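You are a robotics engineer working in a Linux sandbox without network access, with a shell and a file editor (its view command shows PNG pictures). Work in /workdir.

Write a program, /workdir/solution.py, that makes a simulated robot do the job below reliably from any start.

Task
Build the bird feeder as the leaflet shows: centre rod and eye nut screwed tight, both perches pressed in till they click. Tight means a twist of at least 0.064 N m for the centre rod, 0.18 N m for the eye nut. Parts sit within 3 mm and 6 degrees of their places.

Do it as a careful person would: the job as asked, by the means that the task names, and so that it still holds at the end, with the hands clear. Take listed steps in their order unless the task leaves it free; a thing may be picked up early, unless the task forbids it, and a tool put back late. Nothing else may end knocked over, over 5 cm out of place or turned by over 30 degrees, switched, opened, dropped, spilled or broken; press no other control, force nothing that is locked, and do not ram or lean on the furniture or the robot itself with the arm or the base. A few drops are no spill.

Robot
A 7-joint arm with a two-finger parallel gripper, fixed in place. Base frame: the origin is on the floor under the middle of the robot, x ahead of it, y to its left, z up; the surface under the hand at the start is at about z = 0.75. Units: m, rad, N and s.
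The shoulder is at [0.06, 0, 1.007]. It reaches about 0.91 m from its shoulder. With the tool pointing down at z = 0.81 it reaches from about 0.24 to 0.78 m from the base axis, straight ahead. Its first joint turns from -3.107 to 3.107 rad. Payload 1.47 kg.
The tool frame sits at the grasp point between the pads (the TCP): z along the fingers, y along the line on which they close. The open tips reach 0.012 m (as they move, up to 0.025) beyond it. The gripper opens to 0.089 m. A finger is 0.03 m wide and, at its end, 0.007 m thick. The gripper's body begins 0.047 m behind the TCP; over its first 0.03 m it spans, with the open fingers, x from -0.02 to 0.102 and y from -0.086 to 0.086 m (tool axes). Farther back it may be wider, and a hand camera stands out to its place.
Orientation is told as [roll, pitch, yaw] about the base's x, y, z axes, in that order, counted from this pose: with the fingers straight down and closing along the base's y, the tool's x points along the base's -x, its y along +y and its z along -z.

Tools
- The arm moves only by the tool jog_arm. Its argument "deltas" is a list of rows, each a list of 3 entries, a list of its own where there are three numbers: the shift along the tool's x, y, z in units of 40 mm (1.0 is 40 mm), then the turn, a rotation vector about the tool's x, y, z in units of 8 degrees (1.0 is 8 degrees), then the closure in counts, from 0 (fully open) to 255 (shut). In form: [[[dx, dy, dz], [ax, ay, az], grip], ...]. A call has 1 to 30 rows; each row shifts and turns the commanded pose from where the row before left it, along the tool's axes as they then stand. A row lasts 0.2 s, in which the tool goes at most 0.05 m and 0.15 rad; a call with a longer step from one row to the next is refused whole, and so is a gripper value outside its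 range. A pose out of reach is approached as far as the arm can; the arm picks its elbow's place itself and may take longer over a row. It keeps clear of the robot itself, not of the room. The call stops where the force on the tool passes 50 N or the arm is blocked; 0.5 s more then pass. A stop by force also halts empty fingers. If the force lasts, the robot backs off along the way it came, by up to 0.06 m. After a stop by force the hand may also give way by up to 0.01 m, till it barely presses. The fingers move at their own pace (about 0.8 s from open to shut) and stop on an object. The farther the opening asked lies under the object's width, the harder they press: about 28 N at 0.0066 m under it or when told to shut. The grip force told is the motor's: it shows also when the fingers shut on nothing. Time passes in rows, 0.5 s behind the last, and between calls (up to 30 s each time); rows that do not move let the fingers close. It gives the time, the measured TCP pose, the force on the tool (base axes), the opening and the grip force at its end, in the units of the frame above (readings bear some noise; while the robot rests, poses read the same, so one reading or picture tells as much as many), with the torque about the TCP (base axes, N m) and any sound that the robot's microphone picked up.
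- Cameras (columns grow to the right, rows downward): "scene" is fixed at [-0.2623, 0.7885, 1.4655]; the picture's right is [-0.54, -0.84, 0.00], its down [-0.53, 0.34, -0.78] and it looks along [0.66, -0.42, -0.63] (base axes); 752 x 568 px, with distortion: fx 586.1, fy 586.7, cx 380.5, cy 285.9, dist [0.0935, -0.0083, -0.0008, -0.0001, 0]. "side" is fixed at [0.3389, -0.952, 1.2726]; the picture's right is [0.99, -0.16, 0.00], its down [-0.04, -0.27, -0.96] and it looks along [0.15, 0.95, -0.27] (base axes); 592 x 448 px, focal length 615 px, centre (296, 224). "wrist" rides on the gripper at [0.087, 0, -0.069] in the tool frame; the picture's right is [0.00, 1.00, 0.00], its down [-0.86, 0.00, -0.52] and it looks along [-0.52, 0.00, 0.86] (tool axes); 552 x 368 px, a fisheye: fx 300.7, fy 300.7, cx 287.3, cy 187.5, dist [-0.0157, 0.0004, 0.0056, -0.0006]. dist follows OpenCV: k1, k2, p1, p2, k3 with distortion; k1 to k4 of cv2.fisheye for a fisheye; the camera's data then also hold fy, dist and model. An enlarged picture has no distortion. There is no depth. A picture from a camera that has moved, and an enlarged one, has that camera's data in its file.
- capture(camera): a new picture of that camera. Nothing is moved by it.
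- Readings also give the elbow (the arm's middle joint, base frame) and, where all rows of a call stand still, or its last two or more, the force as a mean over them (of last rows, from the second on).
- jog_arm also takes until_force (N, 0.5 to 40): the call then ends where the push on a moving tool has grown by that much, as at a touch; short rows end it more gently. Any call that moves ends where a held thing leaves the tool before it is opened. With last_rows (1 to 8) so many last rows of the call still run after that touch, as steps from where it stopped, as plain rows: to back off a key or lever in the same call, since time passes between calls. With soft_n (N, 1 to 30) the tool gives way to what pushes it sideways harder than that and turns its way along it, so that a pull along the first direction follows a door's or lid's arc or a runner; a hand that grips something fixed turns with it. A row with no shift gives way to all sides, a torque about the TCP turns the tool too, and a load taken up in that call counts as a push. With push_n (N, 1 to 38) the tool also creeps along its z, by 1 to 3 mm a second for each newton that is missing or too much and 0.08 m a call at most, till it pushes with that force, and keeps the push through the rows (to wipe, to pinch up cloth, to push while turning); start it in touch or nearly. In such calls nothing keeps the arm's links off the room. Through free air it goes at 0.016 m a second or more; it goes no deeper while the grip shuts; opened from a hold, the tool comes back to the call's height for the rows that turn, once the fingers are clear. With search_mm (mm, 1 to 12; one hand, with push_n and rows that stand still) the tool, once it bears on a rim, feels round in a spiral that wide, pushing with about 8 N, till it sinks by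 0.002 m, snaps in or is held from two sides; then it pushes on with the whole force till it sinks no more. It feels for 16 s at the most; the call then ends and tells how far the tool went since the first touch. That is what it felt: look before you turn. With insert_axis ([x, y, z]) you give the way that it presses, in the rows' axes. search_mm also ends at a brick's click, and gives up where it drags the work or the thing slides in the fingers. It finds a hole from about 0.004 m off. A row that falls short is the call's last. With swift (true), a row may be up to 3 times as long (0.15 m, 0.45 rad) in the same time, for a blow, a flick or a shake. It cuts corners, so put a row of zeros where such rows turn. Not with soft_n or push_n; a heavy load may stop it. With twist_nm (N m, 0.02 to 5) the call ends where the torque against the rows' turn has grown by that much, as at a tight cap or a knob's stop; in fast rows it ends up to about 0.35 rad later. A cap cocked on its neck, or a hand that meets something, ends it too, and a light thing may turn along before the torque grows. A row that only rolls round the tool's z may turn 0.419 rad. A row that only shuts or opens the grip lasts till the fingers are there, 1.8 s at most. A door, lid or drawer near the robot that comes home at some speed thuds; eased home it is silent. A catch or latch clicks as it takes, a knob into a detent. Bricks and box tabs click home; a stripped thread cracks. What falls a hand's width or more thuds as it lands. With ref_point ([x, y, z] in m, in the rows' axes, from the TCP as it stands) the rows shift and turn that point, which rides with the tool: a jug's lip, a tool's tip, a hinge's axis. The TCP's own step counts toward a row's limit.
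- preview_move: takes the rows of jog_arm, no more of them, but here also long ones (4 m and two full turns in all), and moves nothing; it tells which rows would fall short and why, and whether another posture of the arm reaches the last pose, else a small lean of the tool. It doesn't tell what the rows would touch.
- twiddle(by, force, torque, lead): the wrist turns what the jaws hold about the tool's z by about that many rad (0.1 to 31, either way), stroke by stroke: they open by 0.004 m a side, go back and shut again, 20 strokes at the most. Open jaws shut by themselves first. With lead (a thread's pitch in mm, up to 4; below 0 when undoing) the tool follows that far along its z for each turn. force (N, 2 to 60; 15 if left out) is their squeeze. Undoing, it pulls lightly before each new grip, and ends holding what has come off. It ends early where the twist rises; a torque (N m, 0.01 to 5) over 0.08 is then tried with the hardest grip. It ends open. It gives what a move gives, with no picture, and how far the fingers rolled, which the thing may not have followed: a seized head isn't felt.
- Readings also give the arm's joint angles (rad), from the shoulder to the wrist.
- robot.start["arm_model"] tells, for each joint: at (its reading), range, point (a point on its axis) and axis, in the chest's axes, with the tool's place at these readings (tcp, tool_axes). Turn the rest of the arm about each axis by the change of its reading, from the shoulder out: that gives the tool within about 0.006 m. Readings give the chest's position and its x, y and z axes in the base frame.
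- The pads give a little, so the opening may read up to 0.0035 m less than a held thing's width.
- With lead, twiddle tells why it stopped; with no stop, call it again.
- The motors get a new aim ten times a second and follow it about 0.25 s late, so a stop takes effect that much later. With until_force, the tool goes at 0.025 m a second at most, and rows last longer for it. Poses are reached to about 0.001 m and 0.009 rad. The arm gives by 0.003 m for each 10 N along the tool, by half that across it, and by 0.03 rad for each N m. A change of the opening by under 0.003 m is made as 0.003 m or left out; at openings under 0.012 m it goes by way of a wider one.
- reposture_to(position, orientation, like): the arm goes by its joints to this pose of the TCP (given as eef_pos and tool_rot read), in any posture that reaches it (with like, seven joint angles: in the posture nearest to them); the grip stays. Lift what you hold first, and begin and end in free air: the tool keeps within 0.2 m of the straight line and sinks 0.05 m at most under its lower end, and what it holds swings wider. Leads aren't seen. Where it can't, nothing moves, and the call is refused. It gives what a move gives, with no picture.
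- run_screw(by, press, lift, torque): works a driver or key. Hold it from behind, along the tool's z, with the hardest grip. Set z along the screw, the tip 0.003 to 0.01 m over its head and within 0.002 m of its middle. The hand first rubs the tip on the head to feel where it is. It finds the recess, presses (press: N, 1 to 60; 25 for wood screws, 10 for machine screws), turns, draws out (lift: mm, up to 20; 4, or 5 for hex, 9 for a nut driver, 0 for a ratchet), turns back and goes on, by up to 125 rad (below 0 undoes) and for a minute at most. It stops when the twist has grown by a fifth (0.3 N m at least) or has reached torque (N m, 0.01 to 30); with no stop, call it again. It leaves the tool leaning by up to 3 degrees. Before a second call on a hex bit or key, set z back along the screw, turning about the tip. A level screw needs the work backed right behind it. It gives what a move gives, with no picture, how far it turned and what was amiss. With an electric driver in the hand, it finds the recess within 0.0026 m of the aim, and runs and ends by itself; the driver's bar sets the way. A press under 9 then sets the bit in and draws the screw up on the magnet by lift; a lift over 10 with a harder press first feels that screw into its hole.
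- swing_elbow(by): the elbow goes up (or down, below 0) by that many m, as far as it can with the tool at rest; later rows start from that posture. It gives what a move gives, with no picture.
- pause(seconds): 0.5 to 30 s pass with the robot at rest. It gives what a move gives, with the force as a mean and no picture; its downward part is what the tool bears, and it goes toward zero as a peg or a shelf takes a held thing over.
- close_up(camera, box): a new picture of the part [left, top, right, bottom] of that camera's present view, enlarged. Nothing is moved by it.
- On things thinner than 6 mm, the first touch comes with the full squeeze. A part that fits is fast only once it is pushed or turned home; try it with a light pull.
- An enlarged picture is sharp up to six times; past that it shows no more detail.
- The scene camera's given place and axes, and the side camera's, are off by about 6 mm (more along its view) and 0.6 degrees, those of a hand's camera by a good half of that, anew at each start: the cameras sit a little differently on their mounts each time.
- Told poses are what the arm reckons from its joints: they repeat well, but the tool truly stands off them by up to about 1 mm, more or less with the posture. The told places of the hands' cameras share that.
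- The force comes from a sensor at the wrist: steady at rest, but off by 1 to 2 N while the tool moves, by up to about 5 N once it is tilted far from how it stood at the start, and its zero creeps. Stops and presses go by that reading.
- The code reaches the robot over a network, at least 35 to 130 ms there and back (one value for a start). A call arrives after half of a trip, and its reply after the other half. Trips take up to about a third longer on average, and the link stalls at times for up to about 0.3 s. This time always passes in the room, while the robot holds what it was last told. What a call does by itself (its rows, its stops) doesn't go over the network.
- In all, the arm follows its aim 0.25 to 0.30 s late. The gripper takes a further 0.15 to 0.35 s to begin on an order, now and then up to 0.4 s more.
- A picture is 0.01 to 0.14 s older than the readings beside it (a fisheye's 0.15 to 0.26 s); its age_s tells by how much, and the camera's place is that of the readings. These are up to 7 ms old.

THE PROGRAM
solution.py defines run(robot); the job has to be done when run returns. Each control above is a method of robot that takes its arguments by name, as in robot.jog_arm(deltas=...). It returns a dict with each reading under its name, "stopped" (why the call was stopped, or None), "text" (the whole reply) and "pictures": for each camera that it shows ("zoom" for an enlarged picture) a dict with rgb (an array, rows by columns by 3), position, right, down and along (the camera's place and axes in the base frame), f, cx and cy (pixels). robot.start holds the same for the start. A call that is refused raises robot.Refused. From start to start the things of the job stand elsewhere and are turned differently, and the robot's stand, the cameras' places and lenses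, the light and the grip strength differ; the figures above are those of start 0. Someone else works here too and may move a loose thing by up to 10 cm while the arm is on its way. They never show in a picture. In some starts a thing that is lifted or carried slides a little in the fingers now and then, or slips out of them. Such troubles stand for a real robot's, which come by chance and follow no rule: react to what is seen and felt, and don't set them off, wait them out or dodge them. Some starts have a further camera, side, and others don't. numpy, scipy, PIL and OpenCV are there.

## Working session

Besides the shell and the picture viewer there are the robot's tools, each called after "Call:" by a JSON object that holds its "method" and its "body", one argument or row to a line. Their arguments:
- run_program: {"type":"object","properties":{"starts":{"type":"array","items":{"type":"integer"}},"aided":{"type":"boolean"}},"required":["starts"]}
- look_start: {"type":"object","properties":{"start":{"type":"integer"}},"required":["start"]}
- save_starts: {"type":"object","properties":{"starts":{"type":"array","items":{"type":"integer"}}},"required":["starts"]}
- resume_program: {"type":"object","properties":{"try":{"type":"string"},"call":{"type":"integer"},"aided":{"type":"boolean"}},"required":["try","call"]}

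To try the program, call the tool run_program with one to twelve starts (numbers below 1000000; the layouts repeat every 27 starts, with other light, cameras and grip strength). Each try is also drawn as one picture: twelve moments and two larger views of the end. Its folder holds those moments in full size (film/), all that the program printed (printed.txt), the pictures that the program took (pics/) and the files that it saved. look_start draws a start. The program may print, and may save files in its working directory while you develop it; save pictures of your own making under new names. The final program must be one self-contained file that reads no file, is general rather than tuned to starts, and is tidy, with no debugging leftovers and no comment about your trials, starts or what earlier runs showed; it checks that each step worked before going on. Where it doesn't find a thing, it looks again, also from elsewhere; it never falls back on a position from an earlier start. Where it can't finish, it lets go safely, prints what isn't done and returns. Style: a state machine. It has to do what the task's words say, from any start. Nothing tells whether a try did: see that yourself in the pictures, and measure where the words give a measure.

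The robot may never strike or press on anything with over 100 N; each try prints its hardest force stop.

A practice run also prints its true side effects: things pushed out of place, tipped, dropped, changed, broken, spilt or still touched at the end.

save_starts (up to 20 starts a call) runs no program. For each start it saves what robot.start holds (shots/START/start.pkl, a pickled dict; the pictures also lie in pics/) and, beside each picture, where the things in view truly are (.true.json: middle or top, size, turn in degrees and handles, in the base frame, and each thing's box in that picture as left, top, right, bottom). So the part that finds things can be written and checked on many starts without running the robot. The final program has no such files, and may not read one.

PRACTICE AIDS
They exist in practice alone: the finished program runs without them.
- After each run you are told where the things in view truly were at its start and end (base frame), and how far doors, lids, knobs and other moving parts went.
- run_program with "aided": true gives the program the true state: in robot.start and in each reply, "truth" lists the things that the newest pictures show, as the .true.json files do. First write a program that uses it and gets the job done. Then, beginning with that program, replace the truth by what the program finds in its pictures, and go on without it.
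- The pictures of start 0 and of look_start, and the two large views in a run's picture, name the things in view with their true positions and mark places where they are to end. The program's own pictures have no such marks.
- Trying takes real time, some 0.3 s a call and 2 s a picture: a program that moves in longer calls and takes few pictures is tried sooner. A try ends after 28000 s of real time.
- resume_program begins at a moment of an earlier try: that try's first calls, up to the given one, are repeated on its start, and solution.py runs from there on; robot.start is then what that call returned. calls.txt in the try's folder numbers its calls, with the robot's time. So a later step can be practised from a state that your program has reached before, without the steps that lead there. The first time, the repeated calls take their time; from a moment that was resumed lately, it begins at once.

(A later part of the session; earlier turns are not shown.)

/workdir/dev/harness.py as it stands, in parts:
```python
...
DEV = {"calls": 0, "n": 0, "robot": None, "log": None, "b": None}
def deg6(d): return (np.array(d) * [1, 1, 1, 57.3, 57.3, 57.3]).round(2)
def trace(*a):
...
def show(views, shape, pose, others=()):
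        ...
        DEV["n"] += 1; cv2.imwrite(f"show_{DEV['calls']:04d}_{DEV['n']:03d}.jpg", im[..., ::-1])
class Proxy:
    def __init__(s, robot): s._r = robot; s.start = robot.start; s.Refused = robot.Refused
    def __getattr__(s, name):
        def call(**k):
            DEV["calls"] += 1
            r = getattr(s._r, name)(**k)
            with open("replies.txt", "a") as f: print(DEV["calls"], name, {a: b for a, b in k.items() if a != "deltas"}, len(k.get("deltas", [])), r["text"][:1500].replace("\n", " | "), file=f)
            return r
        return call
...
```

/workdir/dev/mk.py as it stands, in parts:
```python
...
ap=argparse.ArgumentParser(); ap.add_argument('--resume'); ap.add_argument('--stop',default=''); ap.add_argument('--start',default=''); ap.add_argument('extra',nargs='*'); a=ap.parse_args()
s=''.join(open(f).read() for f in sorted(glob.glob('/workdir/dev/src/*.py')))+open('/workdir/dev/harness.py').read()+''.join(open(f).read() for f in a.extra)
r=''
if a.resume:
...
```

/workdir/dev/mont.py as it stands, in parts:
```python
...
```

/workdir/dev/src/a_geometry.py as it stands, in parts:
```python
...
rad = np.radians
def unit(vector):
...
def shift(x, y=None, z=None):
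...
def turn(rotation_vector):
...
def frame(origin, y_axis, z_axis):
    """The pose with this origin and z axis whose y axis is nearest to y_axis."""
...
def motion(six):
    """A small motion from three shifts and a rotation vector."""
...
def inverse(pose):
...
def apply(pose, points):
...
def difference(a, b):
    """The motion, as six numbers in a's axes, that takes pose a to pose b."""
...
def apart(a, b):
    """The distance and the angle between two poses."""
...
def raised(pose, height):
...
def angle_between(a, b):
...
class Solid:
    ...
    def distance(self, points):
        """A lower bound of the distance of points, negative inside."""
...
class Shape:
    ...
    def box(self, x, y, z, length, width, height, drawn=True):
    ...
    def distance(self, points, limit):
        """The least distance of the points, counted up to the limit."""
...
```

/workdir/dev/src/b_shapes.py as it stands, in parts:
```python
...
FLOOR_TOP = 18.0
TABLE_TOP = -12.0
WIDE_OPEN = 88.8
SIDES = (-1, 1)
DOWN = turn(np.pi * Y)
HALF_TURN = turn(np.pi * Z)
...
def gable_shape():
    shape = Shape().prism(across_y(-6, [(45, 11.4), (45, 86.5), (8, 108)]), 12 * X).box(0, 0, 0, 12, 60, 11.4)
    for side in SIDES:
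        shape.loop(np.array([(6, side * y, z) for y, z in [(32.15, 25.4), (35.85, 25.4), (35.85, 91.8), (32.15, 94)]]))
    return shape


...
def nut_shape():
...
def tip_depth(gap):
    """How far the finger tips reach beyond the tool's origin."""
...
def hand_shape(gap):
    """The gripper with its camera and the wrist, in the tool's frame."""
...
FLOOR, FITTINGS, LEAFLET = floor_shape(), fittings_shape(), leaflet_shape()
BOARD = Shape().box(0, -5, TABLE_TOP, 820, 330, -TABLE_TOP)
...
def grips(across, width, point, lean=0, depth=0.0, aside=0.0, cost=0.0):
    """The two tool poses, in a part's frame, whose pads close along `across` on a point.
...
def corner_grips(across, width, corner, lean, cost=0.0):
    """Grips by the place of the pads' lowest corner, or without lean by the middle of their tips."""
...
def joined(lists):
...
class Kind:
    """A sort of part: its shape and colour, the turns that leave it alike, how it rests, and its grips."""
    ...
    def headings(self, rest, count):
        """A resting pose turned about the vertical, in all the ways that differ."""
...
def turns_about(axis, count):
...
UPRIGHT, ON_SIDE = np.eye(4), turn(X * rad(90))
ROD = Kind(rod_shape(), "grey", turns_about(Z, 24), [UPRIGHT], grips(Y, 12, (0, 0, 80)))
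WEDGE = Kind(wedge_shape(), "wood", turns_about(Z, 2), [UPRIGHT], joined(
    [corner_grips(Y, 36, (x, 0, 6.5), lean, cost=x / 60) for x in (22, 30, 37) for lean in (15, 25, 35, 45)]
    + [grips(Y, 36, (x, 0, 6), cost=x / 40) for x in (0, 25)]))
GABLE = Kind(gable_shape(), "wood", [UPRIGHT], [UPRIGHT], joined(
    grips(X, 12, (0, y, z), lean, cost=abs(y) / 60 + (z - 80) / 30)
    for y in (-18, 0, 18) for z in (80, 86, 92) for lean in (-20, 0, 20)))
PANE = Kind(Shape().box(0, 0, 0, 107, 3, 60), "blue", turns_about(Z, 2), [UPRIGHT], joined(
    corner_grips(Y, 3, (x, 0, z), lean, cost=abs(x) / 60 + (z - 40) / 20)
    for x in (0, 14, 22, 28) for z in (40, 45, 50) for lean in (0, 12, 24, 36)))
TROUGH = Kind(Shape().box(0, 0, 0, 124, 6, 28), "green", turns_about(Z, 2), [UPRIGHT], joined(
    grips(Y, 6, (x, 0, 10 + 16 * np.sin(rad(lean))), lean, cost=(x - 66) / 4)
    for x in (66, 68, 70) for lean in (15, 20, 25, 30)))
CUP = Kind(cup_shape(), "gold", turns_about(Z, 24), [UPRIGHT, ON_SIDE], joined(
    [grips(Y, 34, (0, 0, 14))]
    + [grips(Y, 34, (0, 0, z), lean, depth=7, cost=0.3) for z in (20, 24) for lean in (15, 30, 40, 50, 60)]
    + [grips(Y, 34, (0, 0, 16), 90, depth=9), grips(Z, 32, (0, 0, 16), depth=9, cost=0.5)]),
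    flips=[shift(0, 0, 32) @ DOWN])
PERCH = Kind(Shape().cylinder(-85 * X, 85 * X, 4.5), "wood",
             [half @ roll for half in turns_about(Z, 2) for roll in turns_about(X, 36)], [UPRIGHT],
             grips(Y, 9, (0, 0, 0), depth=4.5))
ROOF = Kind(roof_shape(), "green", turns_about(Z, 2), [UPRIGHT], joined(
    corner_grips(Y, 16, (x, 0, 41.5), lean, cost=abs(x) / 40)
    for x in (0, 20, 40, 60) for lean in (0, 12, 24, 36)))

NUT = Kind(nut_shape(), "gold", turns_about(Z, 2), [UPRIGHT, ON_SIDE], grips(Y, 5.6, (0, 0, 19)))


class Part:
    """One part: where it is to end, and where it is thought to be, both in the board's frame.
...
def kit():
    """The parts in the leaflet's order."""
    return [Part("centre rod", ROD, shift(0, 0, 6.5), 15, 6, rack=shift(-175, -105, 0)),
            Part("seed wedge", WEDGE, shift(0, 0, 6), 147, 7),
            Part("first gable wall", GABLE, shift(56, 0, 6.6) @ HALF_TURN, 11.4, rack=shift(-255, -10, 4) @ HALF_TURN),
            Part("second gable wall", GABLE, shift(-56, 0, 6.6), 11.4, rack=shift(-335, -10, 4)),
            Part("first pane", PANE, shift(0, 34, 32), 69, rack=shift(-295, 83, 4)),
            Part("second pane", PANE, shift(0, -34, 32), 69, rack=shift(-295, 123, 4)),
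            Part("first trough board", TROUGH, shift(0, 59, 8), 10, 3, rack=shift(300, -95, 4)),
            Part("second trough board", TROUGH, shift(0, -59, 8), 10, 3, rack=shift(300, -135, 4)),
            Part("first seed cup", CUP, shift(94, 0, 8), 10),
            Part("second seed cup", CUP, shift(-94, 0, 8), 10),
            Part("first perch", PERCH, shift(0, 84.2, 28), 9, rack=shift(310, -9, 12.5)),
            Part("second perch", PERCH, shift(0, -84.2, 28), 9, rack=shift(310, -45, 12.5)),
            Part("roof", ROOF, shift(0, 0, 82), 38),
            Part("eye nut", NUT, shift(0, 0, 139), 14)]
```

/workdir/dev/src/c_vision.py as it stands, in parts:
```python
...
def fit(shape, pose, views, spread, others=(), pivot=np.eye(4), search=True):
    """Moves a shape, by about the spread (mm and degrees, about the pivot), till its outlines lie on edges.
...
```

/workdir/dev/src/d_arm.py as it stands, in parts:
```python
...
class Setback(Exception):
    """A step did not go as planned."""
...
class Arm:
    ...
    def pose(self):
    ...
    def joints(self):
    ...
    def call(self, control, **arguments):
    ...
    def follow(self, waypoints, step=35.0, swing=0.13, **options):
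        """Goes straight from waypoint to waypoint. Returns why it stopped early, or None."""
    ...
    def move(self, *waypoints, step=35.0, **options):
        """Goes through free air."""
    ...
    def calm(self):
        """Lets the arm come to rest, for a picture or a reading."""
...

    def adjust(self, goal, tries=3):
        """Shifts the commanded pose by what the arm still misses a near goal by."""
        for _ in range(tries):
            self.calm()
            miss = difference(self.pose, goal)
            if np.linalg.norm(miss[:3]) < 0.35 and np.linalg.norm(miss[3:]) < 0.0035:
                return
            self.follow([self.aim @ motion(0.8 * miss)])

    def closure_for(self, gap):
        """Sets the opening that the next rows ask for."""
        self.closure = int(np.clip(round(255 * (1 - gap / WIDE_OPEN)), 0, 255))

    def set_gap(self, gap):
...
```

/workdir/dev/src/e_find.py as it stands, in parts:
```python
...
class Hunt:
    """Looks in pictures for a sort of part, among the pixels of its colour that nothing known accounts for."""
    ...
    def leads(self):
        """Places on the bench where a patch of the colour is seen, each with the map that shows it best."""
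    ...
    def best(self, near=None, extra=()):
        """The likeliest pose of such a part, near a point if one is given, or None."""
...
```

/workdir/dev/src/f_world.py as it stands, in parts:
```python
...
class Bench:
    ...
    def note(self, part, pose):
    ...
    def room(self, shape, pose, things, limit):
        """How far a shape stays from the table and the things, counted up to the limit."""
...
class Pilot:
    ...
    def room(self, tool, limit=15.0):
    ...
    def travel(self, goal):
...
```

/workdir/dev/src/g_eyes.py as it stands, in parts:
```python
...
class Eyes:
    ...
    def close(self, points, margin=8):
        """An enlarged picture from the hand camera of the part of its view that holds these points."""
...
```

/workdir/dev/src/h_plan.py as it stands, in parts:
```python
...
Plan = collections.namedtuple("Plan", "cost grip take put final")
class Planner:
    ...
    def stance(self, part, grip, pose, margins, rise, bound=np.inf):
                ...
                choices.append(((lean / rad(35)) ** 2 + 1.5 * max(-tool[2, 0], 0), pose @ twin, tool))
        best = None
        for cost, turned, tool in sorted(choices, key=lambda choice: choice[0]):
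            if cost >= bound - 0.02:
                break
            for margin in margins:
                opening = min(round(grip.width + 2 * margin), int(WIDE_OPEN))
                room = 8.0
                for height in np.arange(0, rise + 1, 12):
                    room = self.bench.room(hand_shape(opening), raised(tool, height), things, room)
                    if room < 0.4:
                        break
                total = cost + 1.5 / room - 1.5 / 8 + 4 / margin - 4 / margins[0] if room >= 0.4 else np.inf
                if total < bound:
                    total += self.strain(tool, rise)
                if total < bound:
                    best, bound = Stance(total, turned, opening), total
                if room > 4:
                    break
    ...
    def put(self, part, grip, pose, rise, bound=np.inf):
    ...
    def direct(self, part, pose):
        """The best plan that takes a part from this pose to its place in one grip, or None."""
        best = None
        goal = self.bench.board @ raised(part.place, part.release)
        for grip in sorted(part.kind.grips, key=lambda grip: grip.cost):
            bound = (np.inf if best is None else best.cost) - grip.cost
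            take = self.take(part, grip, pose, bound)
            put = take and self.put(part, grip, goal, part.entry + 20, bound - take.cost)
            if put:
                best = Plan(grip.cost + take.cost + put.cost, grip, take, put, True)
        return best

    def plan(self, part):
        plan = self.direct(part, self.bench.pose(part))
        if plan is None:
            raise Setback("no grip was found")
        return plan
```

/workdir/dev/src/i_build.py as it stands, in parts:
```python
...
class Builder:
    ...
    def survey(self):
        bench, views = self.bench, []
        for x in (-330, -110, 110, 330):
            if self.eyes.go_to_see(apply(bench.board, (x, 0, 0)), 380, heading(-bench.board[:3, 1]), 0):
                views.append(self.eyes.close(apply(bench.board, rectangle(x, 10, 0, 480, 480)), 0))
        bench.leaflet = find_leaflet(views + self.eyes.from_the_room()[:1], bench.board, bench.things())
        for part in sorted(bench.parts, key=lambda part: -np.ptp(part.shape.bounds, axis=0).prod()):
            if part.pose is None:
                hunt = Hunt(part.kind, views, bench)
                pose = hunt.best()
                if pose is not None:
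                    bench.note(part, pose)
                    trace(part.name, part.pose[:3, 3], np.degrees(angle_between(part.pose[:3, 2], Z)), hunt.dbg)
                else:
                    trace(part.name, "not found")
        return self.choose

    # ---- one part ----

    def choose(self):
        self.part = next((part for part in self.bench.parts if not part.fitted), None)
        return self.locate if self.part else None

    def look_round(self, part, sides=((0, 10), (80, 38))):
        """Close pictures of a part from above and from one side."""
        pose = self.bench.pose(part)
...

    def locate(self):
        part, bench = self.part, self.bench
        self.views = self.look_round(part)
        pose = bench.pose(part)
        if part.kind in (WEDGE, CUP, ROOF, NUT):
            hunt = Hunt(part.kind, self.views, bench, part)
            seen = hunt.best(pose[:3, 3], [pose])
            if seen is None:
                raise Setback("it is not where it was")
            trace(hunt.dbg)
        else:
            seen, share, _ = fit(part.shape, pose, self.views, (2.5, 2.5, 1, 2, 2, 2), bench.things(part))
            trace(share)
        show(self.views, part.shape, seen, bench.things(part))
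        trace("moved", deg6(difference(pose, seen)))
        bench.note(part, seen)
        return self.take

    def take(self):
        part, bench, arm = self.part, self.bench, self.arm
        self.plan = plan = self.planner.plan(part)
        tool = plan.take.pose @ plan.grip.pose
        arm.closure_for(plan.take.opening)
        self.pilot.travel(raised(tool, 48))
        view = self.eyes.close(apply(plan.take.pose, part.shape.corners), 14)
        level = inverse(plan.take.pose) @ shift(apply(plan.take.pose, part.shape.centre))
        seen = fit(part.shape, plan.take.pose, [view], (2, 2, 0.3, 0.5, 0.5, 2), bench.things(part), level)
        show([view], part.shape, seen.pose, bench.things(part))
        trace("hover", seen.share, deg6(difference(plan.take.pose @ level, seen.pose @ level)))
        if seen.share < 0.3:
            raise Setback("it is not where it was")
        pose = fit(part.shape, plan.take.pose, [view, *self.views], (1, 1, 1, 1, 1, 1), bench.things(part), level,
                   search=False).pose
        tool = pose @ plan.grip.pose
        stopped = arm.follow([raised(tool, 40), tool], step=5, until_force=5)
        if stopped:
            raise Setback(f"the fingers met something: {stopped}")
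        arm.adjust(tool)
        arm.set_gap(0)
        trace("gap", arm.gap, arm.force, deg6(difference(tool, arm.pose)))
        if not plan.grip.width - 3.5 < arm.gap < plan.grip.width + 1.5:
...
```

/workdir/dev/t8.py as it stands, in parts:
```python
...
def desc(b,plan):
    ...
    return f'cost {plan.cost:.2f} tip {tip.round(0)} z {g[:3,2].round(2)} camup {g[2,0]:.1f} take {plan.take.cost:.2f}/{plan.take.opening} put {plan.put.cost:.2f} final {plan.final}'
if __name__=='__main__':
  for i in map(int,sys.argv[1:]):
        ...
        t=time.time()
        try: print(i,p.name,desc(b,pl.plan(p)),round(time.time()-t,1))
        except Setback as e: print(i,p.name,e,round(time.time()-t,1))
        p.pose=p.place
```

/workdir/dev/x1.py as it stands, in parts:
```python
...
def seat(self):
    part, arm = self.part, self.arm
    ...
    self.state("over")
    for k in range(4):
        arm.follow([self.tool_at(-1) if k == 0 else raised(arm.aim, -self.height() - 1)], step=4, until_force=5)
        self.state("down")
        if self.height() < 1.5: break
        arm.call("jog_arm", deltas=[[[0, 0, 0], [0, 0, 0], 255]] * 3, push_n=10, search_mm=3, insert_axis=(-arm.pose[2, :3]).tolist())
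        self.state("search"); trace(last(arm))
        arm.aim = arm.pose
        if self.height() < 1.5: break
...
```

View /tmp/a.png

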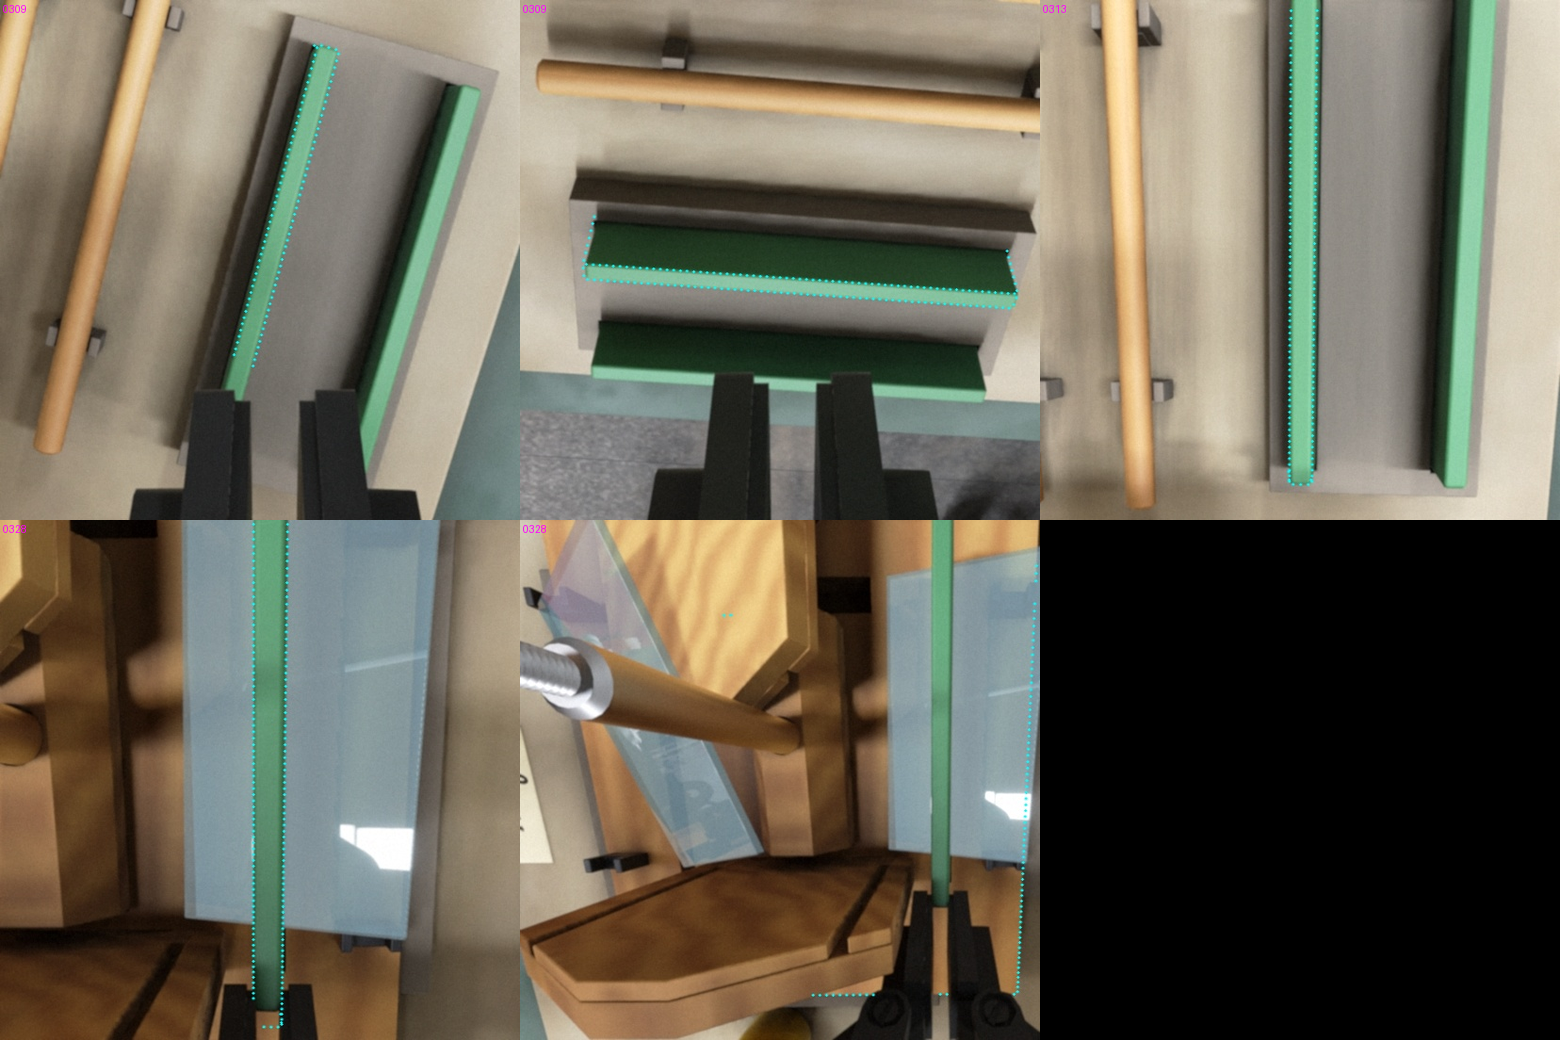

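```bash
cd /workdir/dev
python - <<'E'
p='src/b_shapes.py'; s=open(p).read()
s=s.replace('''    + [grips(Y, 34, (0, 0, z), lean, depth=7, cost=0.3) for z in (20, 24) for lean in (15, 30, 40, 50, 60)]
    + [grips(Y, 34, (0, 0, 16), 90, depth=9), grips(Z, 32, (0, 0, 16), depth=9, cost=0.5)]),''',
'''    + [corner_grips(Y, 34, (x, 0, 11.5), lean, cost=0.3)
       for x, lean in ((-14, 15), (-13, 28), (-11, 36), (-8, 45), (-5, 54), (-3, 62))]
    + [grips(Y, 34, (0, 0, 16), 90, depth=9), grips(Z, 32, (0, 0, 16), depth=9, cost=0.5)]),''')
s=s.replace('''NUT = Kind(nut_shape(), "gold", turns_about(Z, 2), [UPRIGHT, ON_SIDE], grips(Y, 5.6, (0, 0, 19)))
''','''NUT_RESTS = [UPRIGHT, turn(X * rad(102.5)), ON_SIDE] + [ON_SIDE @ turn(Z * rad(side * 27)) for side in SIDES]
NUT = Kind(nut_shape(), "gold", turns_about(Z, 2), NUT_RESTS, joined(
    [grips(Y, 5.6, (0, 0, 19))]
    + [grips(X, 32.8, (0, 0, 30.3), lean, depth=edge, aside=edge - 16, cost=5 - edge)
       for lean in (35, 42, 50, 58, 65) for edge in (3.2, 4, 5)]
    + [grips((np.cos(roll), np.sin(roll), 0), 18, (0, 0, -3), 90, depth=3.5) for roll in rad([-15, 0, 15])]))
''')
open(p,'w').write(s)
E
python - <<'E'
from core import *
for g in CUP.grips[2:14:2]:
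    w=g.width; print(apply(g.pose,[(16,0,tip_depth(w)),(-16,0,tip_depth(w))]).round(1).tolist(), g.pose[:3,2].round(2))
for g in NUT.grips[::2]:
    w=g.width; print(apply(g.pose,[(16,0,tip_depth(w)),(-16,0,tip_depth(w))]).round(1).tolist(), g.pose[:3,2].round(2), round(hand_shape(round(w)+2).room(NUT.shape,inverse(g.pose),9),1))
for r in NUT.rests: print(apply(r,[(0,0,0),(0,0,30.3),(13.6,0,30.3)]).round(1).tolist())
E
```

```text
[[-44.9, 0.0, 19.8], [-14.0, 0.0, 11.5]] [-0.26  0.   -0.97]
[[-41.3, 0.0, 26.5], [-13.0, 0.0, 11.5]] [-0.47  0.   -0.88]
[[-36.9, 0.0, 30.3], [-11.0, 0.0, 11.5]] [-0.59  0.   -0.81]
[[-30.6, 0.0, 34.1], [-8.0, 0.0, 11.5]] [-0.71  0.   -0.71]
[[-23.8, 0.0, 37.4], [-5.0, 0.0, 11.5]] [-0.81  0.   -0.59]
[[-18.0, 0.0, 39.8], [-3.0, 0.0, 11.5]] [-0.88  0.   -0.47]
[[-16.0, 0.0, 19.0], [16.0, 0.0, 19.0]] [ 0.  0. -1.] 1.2
[[0.0, 4.5, 29.5], [0.0, -21.8, 11.2]] [ 0.    0.57 -0.82] 1.2
[[0.0, 5.6, 29.3], [0.0, -20.6, 11.0]] [ 0.    0.57 -0.82] 1.2
[[0.0, 7.0, 29.1], [0.0, -19.2, 10.7]] [ 0.    0.57 -0.82] 1.2
[[0.0, 4.5, 30.1], [0.0, -19.3, 8.7]] [ 0.    0.67 -0.74] 1.2
[[0.0, 5.6, 30.0], [0.0, -18.1, 8.6]] [ 0.    0.67 -0.74] 1.2
[[0.0, 7.1, 29.9], [0.0, -16.7, 8.5]] [ 0.    0.67 -0.74] 1.2
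[[0.0, 4.5, 30.7], [0.0, -16.1, 6.2]] [ 0.    0.77 -0.64] 1.2
[[0.0, 5.6, 30.8], [0.0, -14.9, 6.3]] [ 0.    0.77 -0.64] 1.2
[[0.0, 7.0, 30.9], [0.0, -13.5, 6.4]] [ 0.    0.77 -0.64] 1.2
[[0.0, 4.4, 31.3], [0.0, -12.5, 4.2]] [ 0.    0.85 -0.53] 1.2
[[0.0, 5.5, 31.6], [0.0, -11.4, 4.4]] [ 0.    0.85 -0.53] 1.2
[[0.0, 6.9, 31.9], [0.0, -10.1, 4.8]] [ 0.    0.85 -0.53] 1.2
[[0.0, 4.3, 31.8], [0.0, -9.3, 2.8]] [ 0.    0.91 -0.42] 1.2
[[0.0, 5.3, 32.2], [0.0, -8.2, 3.2]] [ 0.    0.91 -0.42] 1.2
[[0.0, 6.6, 32.7], [0.0, -6.9, 3.7]] [ 0.    0.91 -0.42] 1.2
[[0.9, 3.4, 13.0], [0.9, 3.4, -19.0]] [ 0.26  0.97 -0.  ] 1.1
[[0.0, 3.5, 13.0], [0.0, 3.5, -19.0]] [ 0.  1. -0.] 1.0
[[-0.9, 3.4, 13.0], [-0.9, 3.4, -19.0]] [-0.26  0.97 -0.  ] 1.1
[[0.0, 0.0, 0.0], [0.0, 0.0, 30.3], [13.6, 0.0, 30.3]]
[[0.0, 0.0, 12.2], [0.0, -29.6, 5.7], [13.6, -29.6, 5.7]]
[[0.0, 0.0, 9.0], [0.0, -30.3, 9.0], [13.6, -30.3, 9.0]]
[[0.0, 0.0, 9.0], [0.0, -30.3, 9.0], [12.1, -30.3, 2.8]]
[[0.0, 0.0, 9.0], [0.0, -30.3, 9.0], [12.1, -30.3, 15.1]]
```

```bash
cd /workdir/dev; python - <<'E'
p='src/b_shapes.py'; s=open(p).read()
s=s.replace("((-14, 15), (-13, 28), (-11, 36), (-8, 45), (-5, 54), (-3, 62))","((15, 15), (13, 28), (11, 36), (8, 45), (5, 54), (3, 62))")
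open(p,'w').write(s)
p='src/h_plan.py'; s=open(p).read()
a=s.index('    def plan(self, part):')
s=s[:a]+'''    def spots(self, part):
        """Free places on the board, well apart and within easy reach, the best first."""
        things = self.bench.things(part, BOARD)
        rated = []
        for x, y in itertools.product(range(-360, 361, 20), range(-125, 116, 20)):
            point = apply(self.bench.board, (x, y, 0))
            probes = point + np.outer((5, 60, 120), Z)
            room = min(shape.distance(apply(inverse(pose), probes), 90.0) for shape, pose in things)
            if room > 30:
                rated.append((room - abs(np.linalg.norm(point[:2]) - 470) / 5, point))
        spots = []
        for _, point in sorted(rated, key=lambda item: -item[0]):
            if len(spots) < 3 and all(np.linalg.norm(point - other) > 100 for other in spots):
                spots.append(point)
        return spots

    def indirect(self, part, pose, moves, spots):
        """A plan that sets a part down at a free spot, from where so many more moves bring it to its place."""
        kind = part.kind
        takes = [(grip, take) for grip in kind.grips if (take := self.take(part, grip, pose))]
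        for rest, spot in itertools.product(kind.rests[:1] if moves == 1 and kind is NUT else kind.rests, spots):
            plans = []
            for turned in kind.headings(rest, 12):
                goal = shift(spot - apply(turned, kind.shape.centre) * (1, 1, 0)) @ turned
                choices = [Plan(grip.cost + take.cost + put.cost, grip, take, put, False)
                           for grip, take in takes if (put := self.put(part, grip, goal, 36))]
                plans += sorted(choices, key=lambda plan: plan.cost)[:1]
            for plan in sorted(plans, key=lambda plan: plan.cost):
                if self.search(part, plan.put.pose, moves, spots):
                    return plan
        return None

    def search(self, part, pose, moves, spots):
        return self.direct(part, pose) if moves == 1 else self.indirect(part, pose, moves - 1, spots[:])

    def plan(self, part):
        """The first move of the shortest series that brings a part to its place."""
        pose = self.bench.pose(part)
        plan = self.direct(part, pose)
        for moves in (1, 2):
            plan = plan or self.indirect(part, pose, moves, self.spots(part))
        if plan is None:
            raise Setback("no grip was found")
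        return plan
'''
s=s.replace("kind.rests[:1] if moves == 1 and kind is NUT else kind.rests","kind.rests[:1] if moves == 1 else kind.rests")
s=s.replace('''                for height in np.arange(0, rise + 1, 12):
                    room = self.bench.room(hand_shape(opening), raised(tool, height), things, room)
''','''                for gap, height in [(round(grip.width), 0)] + [(opening, k) for k in np.arange(0, rise + 1, 12)]:
                    room = self.bench.room(hand_shape(gap), raised(tool, height), things, room)
''')
open(p,'w').write(s)
s=open('t8.py').read()
s=s.replace("if __name__","if __name__").replace("        try: print(i,p.name,desc(b,pl.plan(p)),round(time.time()-t,1))\n","""        try:
            for k in range(4):
                plan=pl.plan(p)
                if p.kind in (CUP,NUT,ROOF,WEDGE) or plan.cost>4: print(i,p.name,desc(b,plan),round(time.time()-t,1))
                if plan.final: break
                b.note(p,plan.put.pose)
""")
open('t8.py','w').write(s)
E
(python t8.py 0 1 2 > /tmp/o1 &  python t8.py 4 9 11 > /tmp/o2; wait); cat /tmp/o1 /tmp/o2
```

```text
0 seed wedge cost 3.64 tip [15.  0. 13.] z [-0.42  0.   -0.91] camup -0.4 take 1.19/52 put 1.96 final True 0.5
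0 first seed cup cost 0.26 tip [ 0.  0. 14.] z [ 0.  0. -1.] camup 0.0 take 0.08/50 put 0.19 final True 0.9
0 second seed cup cost 1.48 tip [-0.  0. 16.] z [-0.26  0.   -0.97] camup 0.3 take 0.18/50 put 1.00 final True 0.9
0 roof cost 1.08 tip [-15.   0.  48.] z [-0.41  0.   -0.91] camup 0.4 take 0.47/32 put 0.61 final True 0.1
0 eye nut cost 9.61 tip [ 0. -7. 19.] z [ 0.    0.67 -0.74] camup -0.7 take 5.26/49 put 2.55 final True 0.2
1 seed wedge cost 3.64 tip [15.  0. 13.] z [-0.42  0.   -0.91] camup -0.4 take 1.19/52 put 1.96 final True 0.8
1 first seed cup cost 0.19 tip [ 0.  0. 14.] z [ 0.  0. -1.] camup 0.0 take 0.00/50 put 0.19 final True 0.3
1 second seed cup cost 0.86 tip [ 9.  0. 16.] z [1. 0. 0.] camup 0.0 take 0.36/48 put 0.00 final False 2.3
1 second seed cup cost 5.83 tip [-5.  0. 26.] z [-0.88  0.   -0.47] camup 0.9 take 1.49/50 put 4.04 final True 3.0
1 roof cost 0.11 tip [ 0.  0. 42.] z [ 0.  0. -1.] camup 0.0 take 0.00/32 put 0.11 final True 0.0
1 eye nut cost 0.27 tip [ 0.  3. -3.] z [ 0.  1. -0.] camup -1.0 take 0.08/34 put 0.19 final False 1.6
1 eye nut cost 9.09 tip [ 0. -3. 17.] z [ 0.    0.91 -0.42] camup 0.9 take 3.39/49 put 3.89 final True 1.8
2 seed wedge cost 5.16 tip [26.  0. 18.] z [-0.71  0.   -0.71] camup 0.7 take 2.07/52 put 2.47 final True 0.4
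2 first seed cup cost 0.19 tip [ 0.  0. 14.] z [ 0.  0. -1.] camup 0.0 take 0.00/50 put 0.19 final True 0.2
2 second seed cup cost 5.83 tip [-5.  0. 26.] z [-0.88  0.   -0.47] camup 0.9 take 1.53/50 put 3.99 final True 0.7
2 roof cost 0.11 tip [ 0.  0. 42.] z [ 0.  0. -1.] camup 0.0 take 0.00/32 put 0.11 final True 0.0
2 eye nut no grip was found 0.4
4 seed wedge cost 3.71 tip [15.  0. 13.] z [-0.42  0.   -0.91] camup -0.4 take 1.25/52 put 1.96 final True 0.7
4 first seed cup cost 0.19 tip [ 0.  0. 14.] z [ 0.  0. -1.] camup 0.0 take 0.00/50 put 0.19 final True 0.1
4 second seed cup cost 7.12 tip [-5.  0. 26.] z [-0.88  0.   -0.47] camup 0.9 take 2.84/40 put 3.98 final True 0.4
4 roof cost 1.96 tip [ 5.  0. 48.] z [-0.41  0.   -0.91] camup 0.4 take 0.86/32 put 0.60 final True 0.3
4 eye nut cost 3.01 tip [ 1.  3. -3.] z [ 0.26  0.97 -0.  ] camup -1.0 take 2.06/28 put 0.95 final False 2.2
4 eye nut cost 8.80 tip [ 0. -3. 17.] z [ 0.    0.91 -0.42] camup 0.9 take 3.11/49 put 3.89 final True 2.7
9 seed wedge cost 3.71 tip [15.  0. 13.] z [-0.42  0.   -0.91] camup -0.4 take 1.25/52 put 1.96 final True 0.8
9 first seed cup cost 6.35 tip [-5.  0. 26.] z [-0.88  0.   -0.47] camup 0.9 take 2.09/44 put 3.96 final True 0.7
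9 second seed cup cost 0.19 tip [ 0.  0. 14.] z [ 0.  0. -1.] camup 0.0 take 0.00/50 put 0.19 final True 0.2
9 roof cost 0.39 tip [ 0.  0. 42.] z [ 0.  0. -1.] camup 0.0 take 0.28/32 put 0.11 final True 0.0
9 eye nut cost 8.65 tip [ 0. -9. 20.] z [ 0.    0.57 -0.82] camup -0.6 take 4.99/49 put 1.86 final True 0.2
11 seed wedge cost 3.64 tip [15.  0. 13.] z [-0.42  0.   -0.91] camup -0.4 take 1.19/52 put 1.96 final True 0.7
11 first seed cup cost 6.46 tip [-5.  0. 26.] z [-0.88  0.   -0.47] camup 0.9 take 2.14/44 put 4.02 final True 0.6
11 second seed cup cost 0.19 tip [ 0.  0. 14.] z [ 0.  0. -1.] camup 0.0 take 0.00/50 put 0.19 final True 0.3
11 roof cost 0.11 tip [ 0.  0. 42.] z [ 0.  0. -1.] camup 0.0 take 0.00/32 put 0.11 final True 0.0
11 eye nut cost 2.31 tip [ 0.  3. -3.] z [ 0.  1. -0.] camup -1.0 take 2.12/24 put 0.19 final False 1.6
11 eye nut cost 9.09 tip [ 0. -3. 17.] z [ 0.    0.91 -0.42] camup 0.9 take 3.39/49 put 3.89 final True 1.9
```

```bash
cd /workdir/dev; python - <<'E'
p='src/b_shapes.py'; s=open(p).read()
s=s.replace("[(45, 11.4), (45, 86.5), (8, 108)]), 12 * X).box(0, 0, 0, 12, 60, 11.4)","[(45, 12), (45, 86.5), (8, 108)]), 12 * X).box(0, 0, 0, 12, 60, 12)")
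s=s.replace("shift(56, 0, 6.6) @ HALF_TURN, 11.4,","shift(56, 0, 6) @ HALF_TURN, 12,").replace("shift(-56, 0, 6.6), 11.4,","shift(-56, 0, 6), 12,")
s=s.replace('Part("eye nut", NUT, shift(0, 0, 139), 14)','Part("eye nut", NUT, shift(0, 0, 139), 14.5, 11)')
open(p,'w').write(s)
p='src/h_plan.py'; s=open(p).read()
s=s.replace('''        for grip in sorted(part.kind.grips, key=lambda grip: grip.cost):
            bound''','''        for grip in sorted(part.kind.grips, key=lambda grip: grip.cost):
            if part.kind in (ROD, NUT) and grip.pose[2, 2] > -0.999:
                continue
            bound''')
open(p,'w').write(s)
p='src/d_arm.py'; s=open(p).read()
a=s.index('    def adjust(self'); b=s.index('    def closure_for')
s=s[:a]+'''    def trim(self):
        """Takes the measured pose as the commanded one; only in free air."""
        self.calm()
        self.aim = self.pose

    def feel_for_hole(self, reach):
        """Presses down and feels round in a spiral till what is held sinks in."""
        self.call("jog_arm", deltas=[[[0, 0, 0], [0, 0, 0], self.closure]] * 3, push_n=10, search_mm=reach,
                  insert_axis=(-self.pose[2, :3]).tolist())
        self.aim = self.pose

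'''+s[b:]
open(p,'w').write(s)

p='src/i_build.py'; s=open(p).read()
a=s.index('    def locate(self):')
s=s[:a]+'''    def locate(self):
        part, bench = self.part, self.bench
        self.views = self.look_round(part)
        pose = bench.pose(part)
        if part.kind in (WEDGE, CUP, ROOF, NUT):
            hunt = Hunt(part.kind, self.views, bench, part)
            seen = hunt.best(pose[:3, 3], [pose])
            if seen is None:
                raise Setback("it is not where it was")
            trace(hunt.dbg)
        else:
            seen, share, _ = fit(part.shape, pose, self.views, (2.5, 2.5, 0.3, 0.05, 0.05, 1), bench.things(part, BOARD))
            trace(share)
        show(self.views, part.shape, seen, bench.things(part))
        trace("moved", deg6(difference(pose, seen)))
        bench.note(part, seen)
        return self.take

    def take(self):
        part, bench, arm = self.part, self.bench, self.arm
        self.plan = plan = self.planner.plan(part)
        trace("plan", plan.cost, plan.final, apply(plan.grip.pose, (0, 0, tip_depth(plan.grip.width))), plan.grip.pose[:3, 2], plan.grip.pose[2, 0])
        tool = plan.take.pose @ plan.grip.pose
        arm.closure_for(plan.take.opening)
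        self.pilot.travel(raised(tool, 48))
        arm.trim()
        view = self.eyes.close(apply(plan.take.pose, part.shape.corners), 14)
        level = inverse(plan.take.pose) @ shift(apply(plan.take.pose, part.shape.centre))
        seen = fit(part.shape, plan.take.pose, [view], (2, 2, 0.3, 0.2, 0.2, 2), bench.things(part), level)
        show([view], part.shape, seen.pose, bench.things(part))
        trace("hover", seen.share, deg6(difference(plan.take.pose @ level, seen.pose @ level)))
        if seen.share < 0.3:
            raise Setback("it is not where it was")
        pose = fit(part.shape, plan.take.pose, [view, *self.views], (1, 1, 0.3, 0.1, 0.1, 1), bench.things(part), level,
                   search=False).pose
        tool = pose @ plan.grip.pose
        stopped = arm.follow([raised(tool, 40), tool], step=5, until_force=5)
        if stopped and apart(arm.pose, tool)[0] > 2.5:
            raise Setback(f"the fingers met something: {stopped}")
        arm.set_gap(0)
        trace("gap", arm.gap, arm.force, deg6(difference(tool, arm.pose)), stopped)
        if not plan.grip.width - 3.5 < arm.gap < plan.grip.width + 1.5:
            raise Setback("the fingers did not get it")
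        self.pilot.load = part
        self.pilot.held = inverse(plan.grip.pose @ motion(difference(tool, arm.pose) * (1, 0, 1, 0, 1, 0)))
        self.look_in_hand("gripped")
        arm.move(raised(arm.aim, 25), step=6)
        self.look_in_hand("lifted")
        return self.carry

    def look_in_hand(self, tag):
        part, arm, pilot = self.part, self.arm, self.pilot
        arm.calm()
        pose = arm.pose @ pilot.held
        view = self.eyes.close(apply(pose, part.shape.corners), 10)
        seen = fit(part.shape, pose, [view], (3, 0.3, 3, 0.3, 3, 0.3), self.bench.things(part, BOARD), inverse(pilot.held))
        show([view], part.shape, seen.pose, self.bench.things(part, BOARD))
        trace(tag, seen.share, deg6(difference(UPRIGHT, inverse(arm.pose) @ seen.pose @ inverse(pilot.held))), arm.gap, true_in_hand(self))
        return view

    def carry(self):
        self.target = inverse(self.bench.board) @ self.plan.put.pose
        self.attempt = 0
        if not self.plan.final:
            self.pilot.travel(self.tool_at(20))
            return self.set_down
        self.pilot.travel(self.tool_at(self.part.entry - self.part.release + 15))
        return self.line_up

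    def tool_for(self, pose):
        """The tool's pose with the held part at this pose on the board."""
        return self.bench.board @ pose @ inverse(self.pilot.held)

    def tool_at(self, height):
        """The tool's pose with the held part so high over its target."""
        return self.tool_for(raised(self.target, height))

    def set_down(self):
        self.look_in_hand("carried")
        self.arm.follow([self.tool_at(-3)], step=3, until_force=3)
        self.state("set")
        return self.release

    def line_up(self):
        part, bench, arm, pilot = self.part, self.bench, self.arm, self.pilot
        arm.trim()
        views = [self.look_in_hand("carried"), self.eyes.close(apply(bench.board, FLOOR.corners), 5)]
        others = [*bench.things(part, FLOOR, BOARD), (part.shape, arm.pose @ pilot.held)]
        floor = fit(FLOOR, bench.board, views, (1.5, 1.5, 0.3, 0.05, 0.05, 0.5), others)
        trace("floor", floor.share, floor.length, deg6(difference(bench.board, floor.pose)))
        show(views[1:], FLOOR, floor.pose, others)
        bench.board = floor.pose
        return {GABLE: self.tilt_in, TROUGH: self.tilt_in, CUP: self.tilt_in, PANE: self.slide_in}.get(part.kind, self.lower)

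    def height(self):
        """How high the held part is over its target."""
        centre = self.part.shape.centre
        return (apply(self.arm.pose @ self.pilot.held, centre) - apply(self.bench.board @ self.target, centre))[2]

    def state(self, tag):
        trace(tag, self.height(), deg6(difference(self.bench.board @ shift(self.target[:3, 3]), self.arm.pose @ self.pilot.held @ inverse(self.target) @ shift(self.target[:3, 3]))),
              self.arm.force, self.arm.gap, (self.arm.reply["stopped"] or "")[:50], self.arm.sounds)

    def guide(self, poses, force):
        """Takes the held part through poses on the board. Says whether it met less than this force."""
        return not self.arm.follow([self.tool_for(pose) for pose in poses], step=4, swing=0.04, until_force=force)

    def tilt_in(self):
        """Sets one corner into its slot, slides it against the walls, and rights the part on the way down."""
        part, target = self.part, self.target
        half, tilt = {GABLE: ((6, 30), (8, 3.5)), TROUGH: ((62, 3), (2, 12)), CUP: ((17, 0), (8, 0))}[part.kind]
        hand = self.tool_for(target)
        sides = np.where(np.abs(target[:2, 3]) > 1, np.sign(target[:2, 3]),
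                         np.copysign(1, apply(inverse(self.bench.board), hand[:3, 3])[:2])) * np.sign(half)
        corner = target[:3, 3] + np.append(sides * half, part.entry - part.release)
        lean = np.cross(Z, np.append(sides * rad(tilt), 0))

        def pose(inside, depth, share):
            return (shift(corner - np.append(sides * inside, depth)) @ turn(share * lean) @ shift(-corner)
                    @ raised(target, part.entry - part.release))

        self.arm.move(self.tool_for(pose(1.8, -4, 1)), step=8, swing=0.06)
        self.state("tilted")
        for args in ((1.8, 1.8, 1), (-0.6, 2.6, 1), (-0.6, 3.6, 0)):
            self.guide([pose(*args)], 12); self.arm.calm()
            self.state(str(args))
        self.guide([raised(target, 2), raised(target, -0.5)], 12); self.arm.calm()
        self.state("down")
        if self.height() > 1.5:
            raise Setback("it does not go in")
        return self.release

    def slide_in(self):
        """Hooks one end of a pane into its groove, then the other, each from the low side of the gable's slope."""
        target = self.target
        side = np.sign(target[1, 3])
        end = np.copysign(1, apply(inverse(self.bench.board), self.tool_for(target)[:3, 3])[0])

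        def pose(along, first, second):
            first, second = (np.array([x * 53.5, side * out, GROOVE_LIP - target[2, 3] + up])
                             for x, (out, up) in ((end, first), (-end, second)))
            tilt = turn(np.cross(end * X, unit(first - second)))
            foot = target[:3, 3]
            return shift(foot + first + end * along * X) @ tilt @ shift(-foot - end * 53.5 * X) @ target

        self.arm.move(self.tool_for(pose(-1.5, (3, 5), (3, 13))), step=8, swing=0.06)
        for args in ((-1.5, (3, 0.6), (3, 8.6)), (-1.5, (-1, 0.6), (-1, 8.6)), (-1.5, (-0.8, -3), (-0.8, 5)),
                     (1.4, (0, -3), (3, 5)), (1.4, (0, -3.5), (3, 0.6)), (1.4, (0, -3.5), (-1, 0.6)),
                     (1.2, (0, -5), (-0.8, -4)), (0, (0, -9), (0, -9))):
            ok = self.guide([pose(*args)], 4); self.arm.calm()
            self.state(str(args))
            if not ok:
                raise Setback("it does not go in")
        self.guide([raised(target, -1)], 5); self.arm.calm()
        self.state("down")
        if self.height() > 2.5:
            raise Setback("it does not go in")
        return self.release

    def lower(self):
        """Lowers a part straight, and feels for the way where it meets a rim."""
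        part, arm = self.part, self.arm
        arm.move(self.tool_at(part.entry - part.release + 4), step=8)
        self.state("over")
        for twist in (0, 0.5, -1, 1.5, -2):
            self.guide([inverse(self.bench.board) @ raised(arm.aim, -self.height() - 1.5) @ self.pilot.held], 5)
            self.state("down")
            if self.height() < 2.5 or part.kind is PERCH:
                return {ROD: self.screw, NUT: self.screw, PERCH: self.press}.get(part.kind, self.release)
            centre = shift(apply(arm.aim @ self.pilot.held, (0, 0, 0)))
            arm.follow([centre @ turn(Z * rad(twist)) @ inverse(centre) @ arm.aim])
            arm.feel_for_hole(3)
            self.state("felt")
        raise Setback("it does not go in")

    def screw(self):
        """Turns the part by half turns, with a new grip after each, till it resists."""
        part, arm = self.part, self.arm
        opening = self.plan.grip.width + 8 if part.kind is ROD else 44
        axis = shift(apply(arm.aim @ self.pilot.held, (0, 0, 0))) @ frame((0, 0, 0), arm.aim[:3, 1], -Z)
        axis[2, 3] = arm.aim[2, 3]
        first = np.clip(1.4 - arm.joints[6], 0, np.pi)
        for stroke in range(40):
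            angle = np.pi if stroke else first
            turns = [arm.aim @ shift(0, 0, share * angle / (2 * np.pi)) @ turn(Z * share * angle) for share in (0.5, 1)]
            stopped = arm.follow(turns, swing=0.2, twist_nm=0.05)
            self.state(f"stroke {stroke} {arm.joints[6]} {arm.reply['moment']}")
            if stopped:
                return self.tighten
            arm.set_gap(opening)
            arm.move(*[arm.aim @ turn(-Z * np.pi * share) for share in (0.5, 1)], swing=0.4)
            arm.set_gap(0)
        raise Setback("it does not come tight")

    def tighten(self):
        arm = self.arm
        wanted = 0.1 if self.part.kind is ROD else 0.25
        for _ in range(20):
            arm.follow([arm.aim @ turn(Z * 0.06)])
            twists = []
            for _ in range(3):
                arm.rest(1)
                twists.append(-arm.twist)
            trace("twist", np.array(twists), arm.sounds)
            if np.mean(twists) > wanted:
                break
        return self.release

    def press(self):
        arm = self.arm
        for force in (10, 15, 20, 25, 30):
            arm.follow([raised(arm.aim, -10)], step=2, until_force=force); arm.calm()
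            self.state(f"press {force}")
            trace(arm.reply["text"][-300:])
            if self.height() < -1.5: break
        return self.release

    def release(self):
        part, arm = self.part, self.arm
        self.bench.note(part, arm.pose @ self.pilot.held)
        arm.set_gap(self.plan.put.opening)
        self.pilot.load = None
        arm.move(raised(arm.aim, 30), step=6)
        if not self.plan.final:
            return self.locate
        part.pose = part.place
        part.fitted = True
        return self.check

    def check(self):
        part = self.part
        views = self.look_round(part, ((20, 40),))
        seen = fit(part.shape, self.bench.pose(part), views, (0.5, 0.5, 5, 2, 2, 0.5 if part.kind is not NUT else 90), self.bench.things(part, FLOOR))
        show(views, part.shape, seen.pose, self.bench.things(part, FLOOR))
        trace("check", seen.share, deg6(difference(self.bench.pose(part), seen.pose)), true_in_hand(self, True))
        return self.choose
'''
s=s.replace('''                else:
                    trace(part.name, "not found")
''','''                else:
                    trace(part.name, "not found")
                    for point, _ in hunt.leads():
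                        part.pose = inverse(bench.board) @ shift(point)
                        seen = Hunt(part.kind, self.look_round(part), bench, part).best(point)
                        part.pose = None
                        trace("lead", point, seen is not None)
                        if seen is not None:
                            bench.note(part, seen)
                            break
''')
open(p,'w').write(s)
p='src/b_shapes.py'; s=open(p).read()
s=s.replace("TABLE_TOP = -12.0\n","TABLE_TOP = -12.0\nGROOVE_LIP = 97.8\n")
open(p,'w').write(s)
p='harness.py'; s=open(p).read()
s=s.replace('''            r = getattr(s._r, name)(**k)
''','''            r = getattr(s._r, name)(**k)
            if "truth" in r and "pictures" in r and r["pictures"]: DEV["truth"] = r["truth"]
''')
s=s.replace('''class Proxy:''','''def true_in_hand(b, placed=False):
    if "truth" not in DEV: return ""
    pose = b.bench.pose(b.part) if placed else b.arm.pose @ b.pilot.held
    c = apply(pose, b.part.shape.centre)
    word = {"first gable wall": "gable", "second gable wall": "gable", "first trough board": "trough", "second trough board": "trough"}.get(b.part.name, b.part.name.split()[-1])
    ts = [t for t in DEV["truth"] if word in t["name"]]
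    if not ts: return "no truth"
    t = min(ts, key=lambda t: np.linalg.norm(np.array(t["centre"]) * 1000 - c))
    axes = b.bench.board if placed else b.arm.pose
    return f"TRUE {((np.array(t['centre']) * 1000 - c) @ axes[:3, :3]).round(1)} tilt {t.get('tilt')}/{np.degrees(angle_between(pose[:3, 2], Z)):.0f}"
class Proxy:''')
open(p,'w').write(s)
E
./mk.py; python t8.py 0 2 9 | grep nut
```

```text
0 eye nut cost 9.50 tip [ 0. -7. 19.] z [ 0.    0.67 -0.74] camup -0.7 take 5.26/49 put 2.44 final False 0.5
0 eye nut cost 0.00 tip [ 0.  0. 19.] z [ 0.  0. -1.] camup 0.0 take 0.00/22 put 0.00 final True 0.5
2 eye nut no grip was found 0.4
9 eye nut cost 8.58 tip [ 0. -7. 19.] z [ 0.    0.67 -0.74] camup -0.7 take 4.33/49 put 2.44 final False 0.6
9 eye nut cost 0.00 tip [ 0.  0. 19.] z [ 0.  0. -1.] camup 0.0 take 0.00/22 put 0.00 final True 0.7
```

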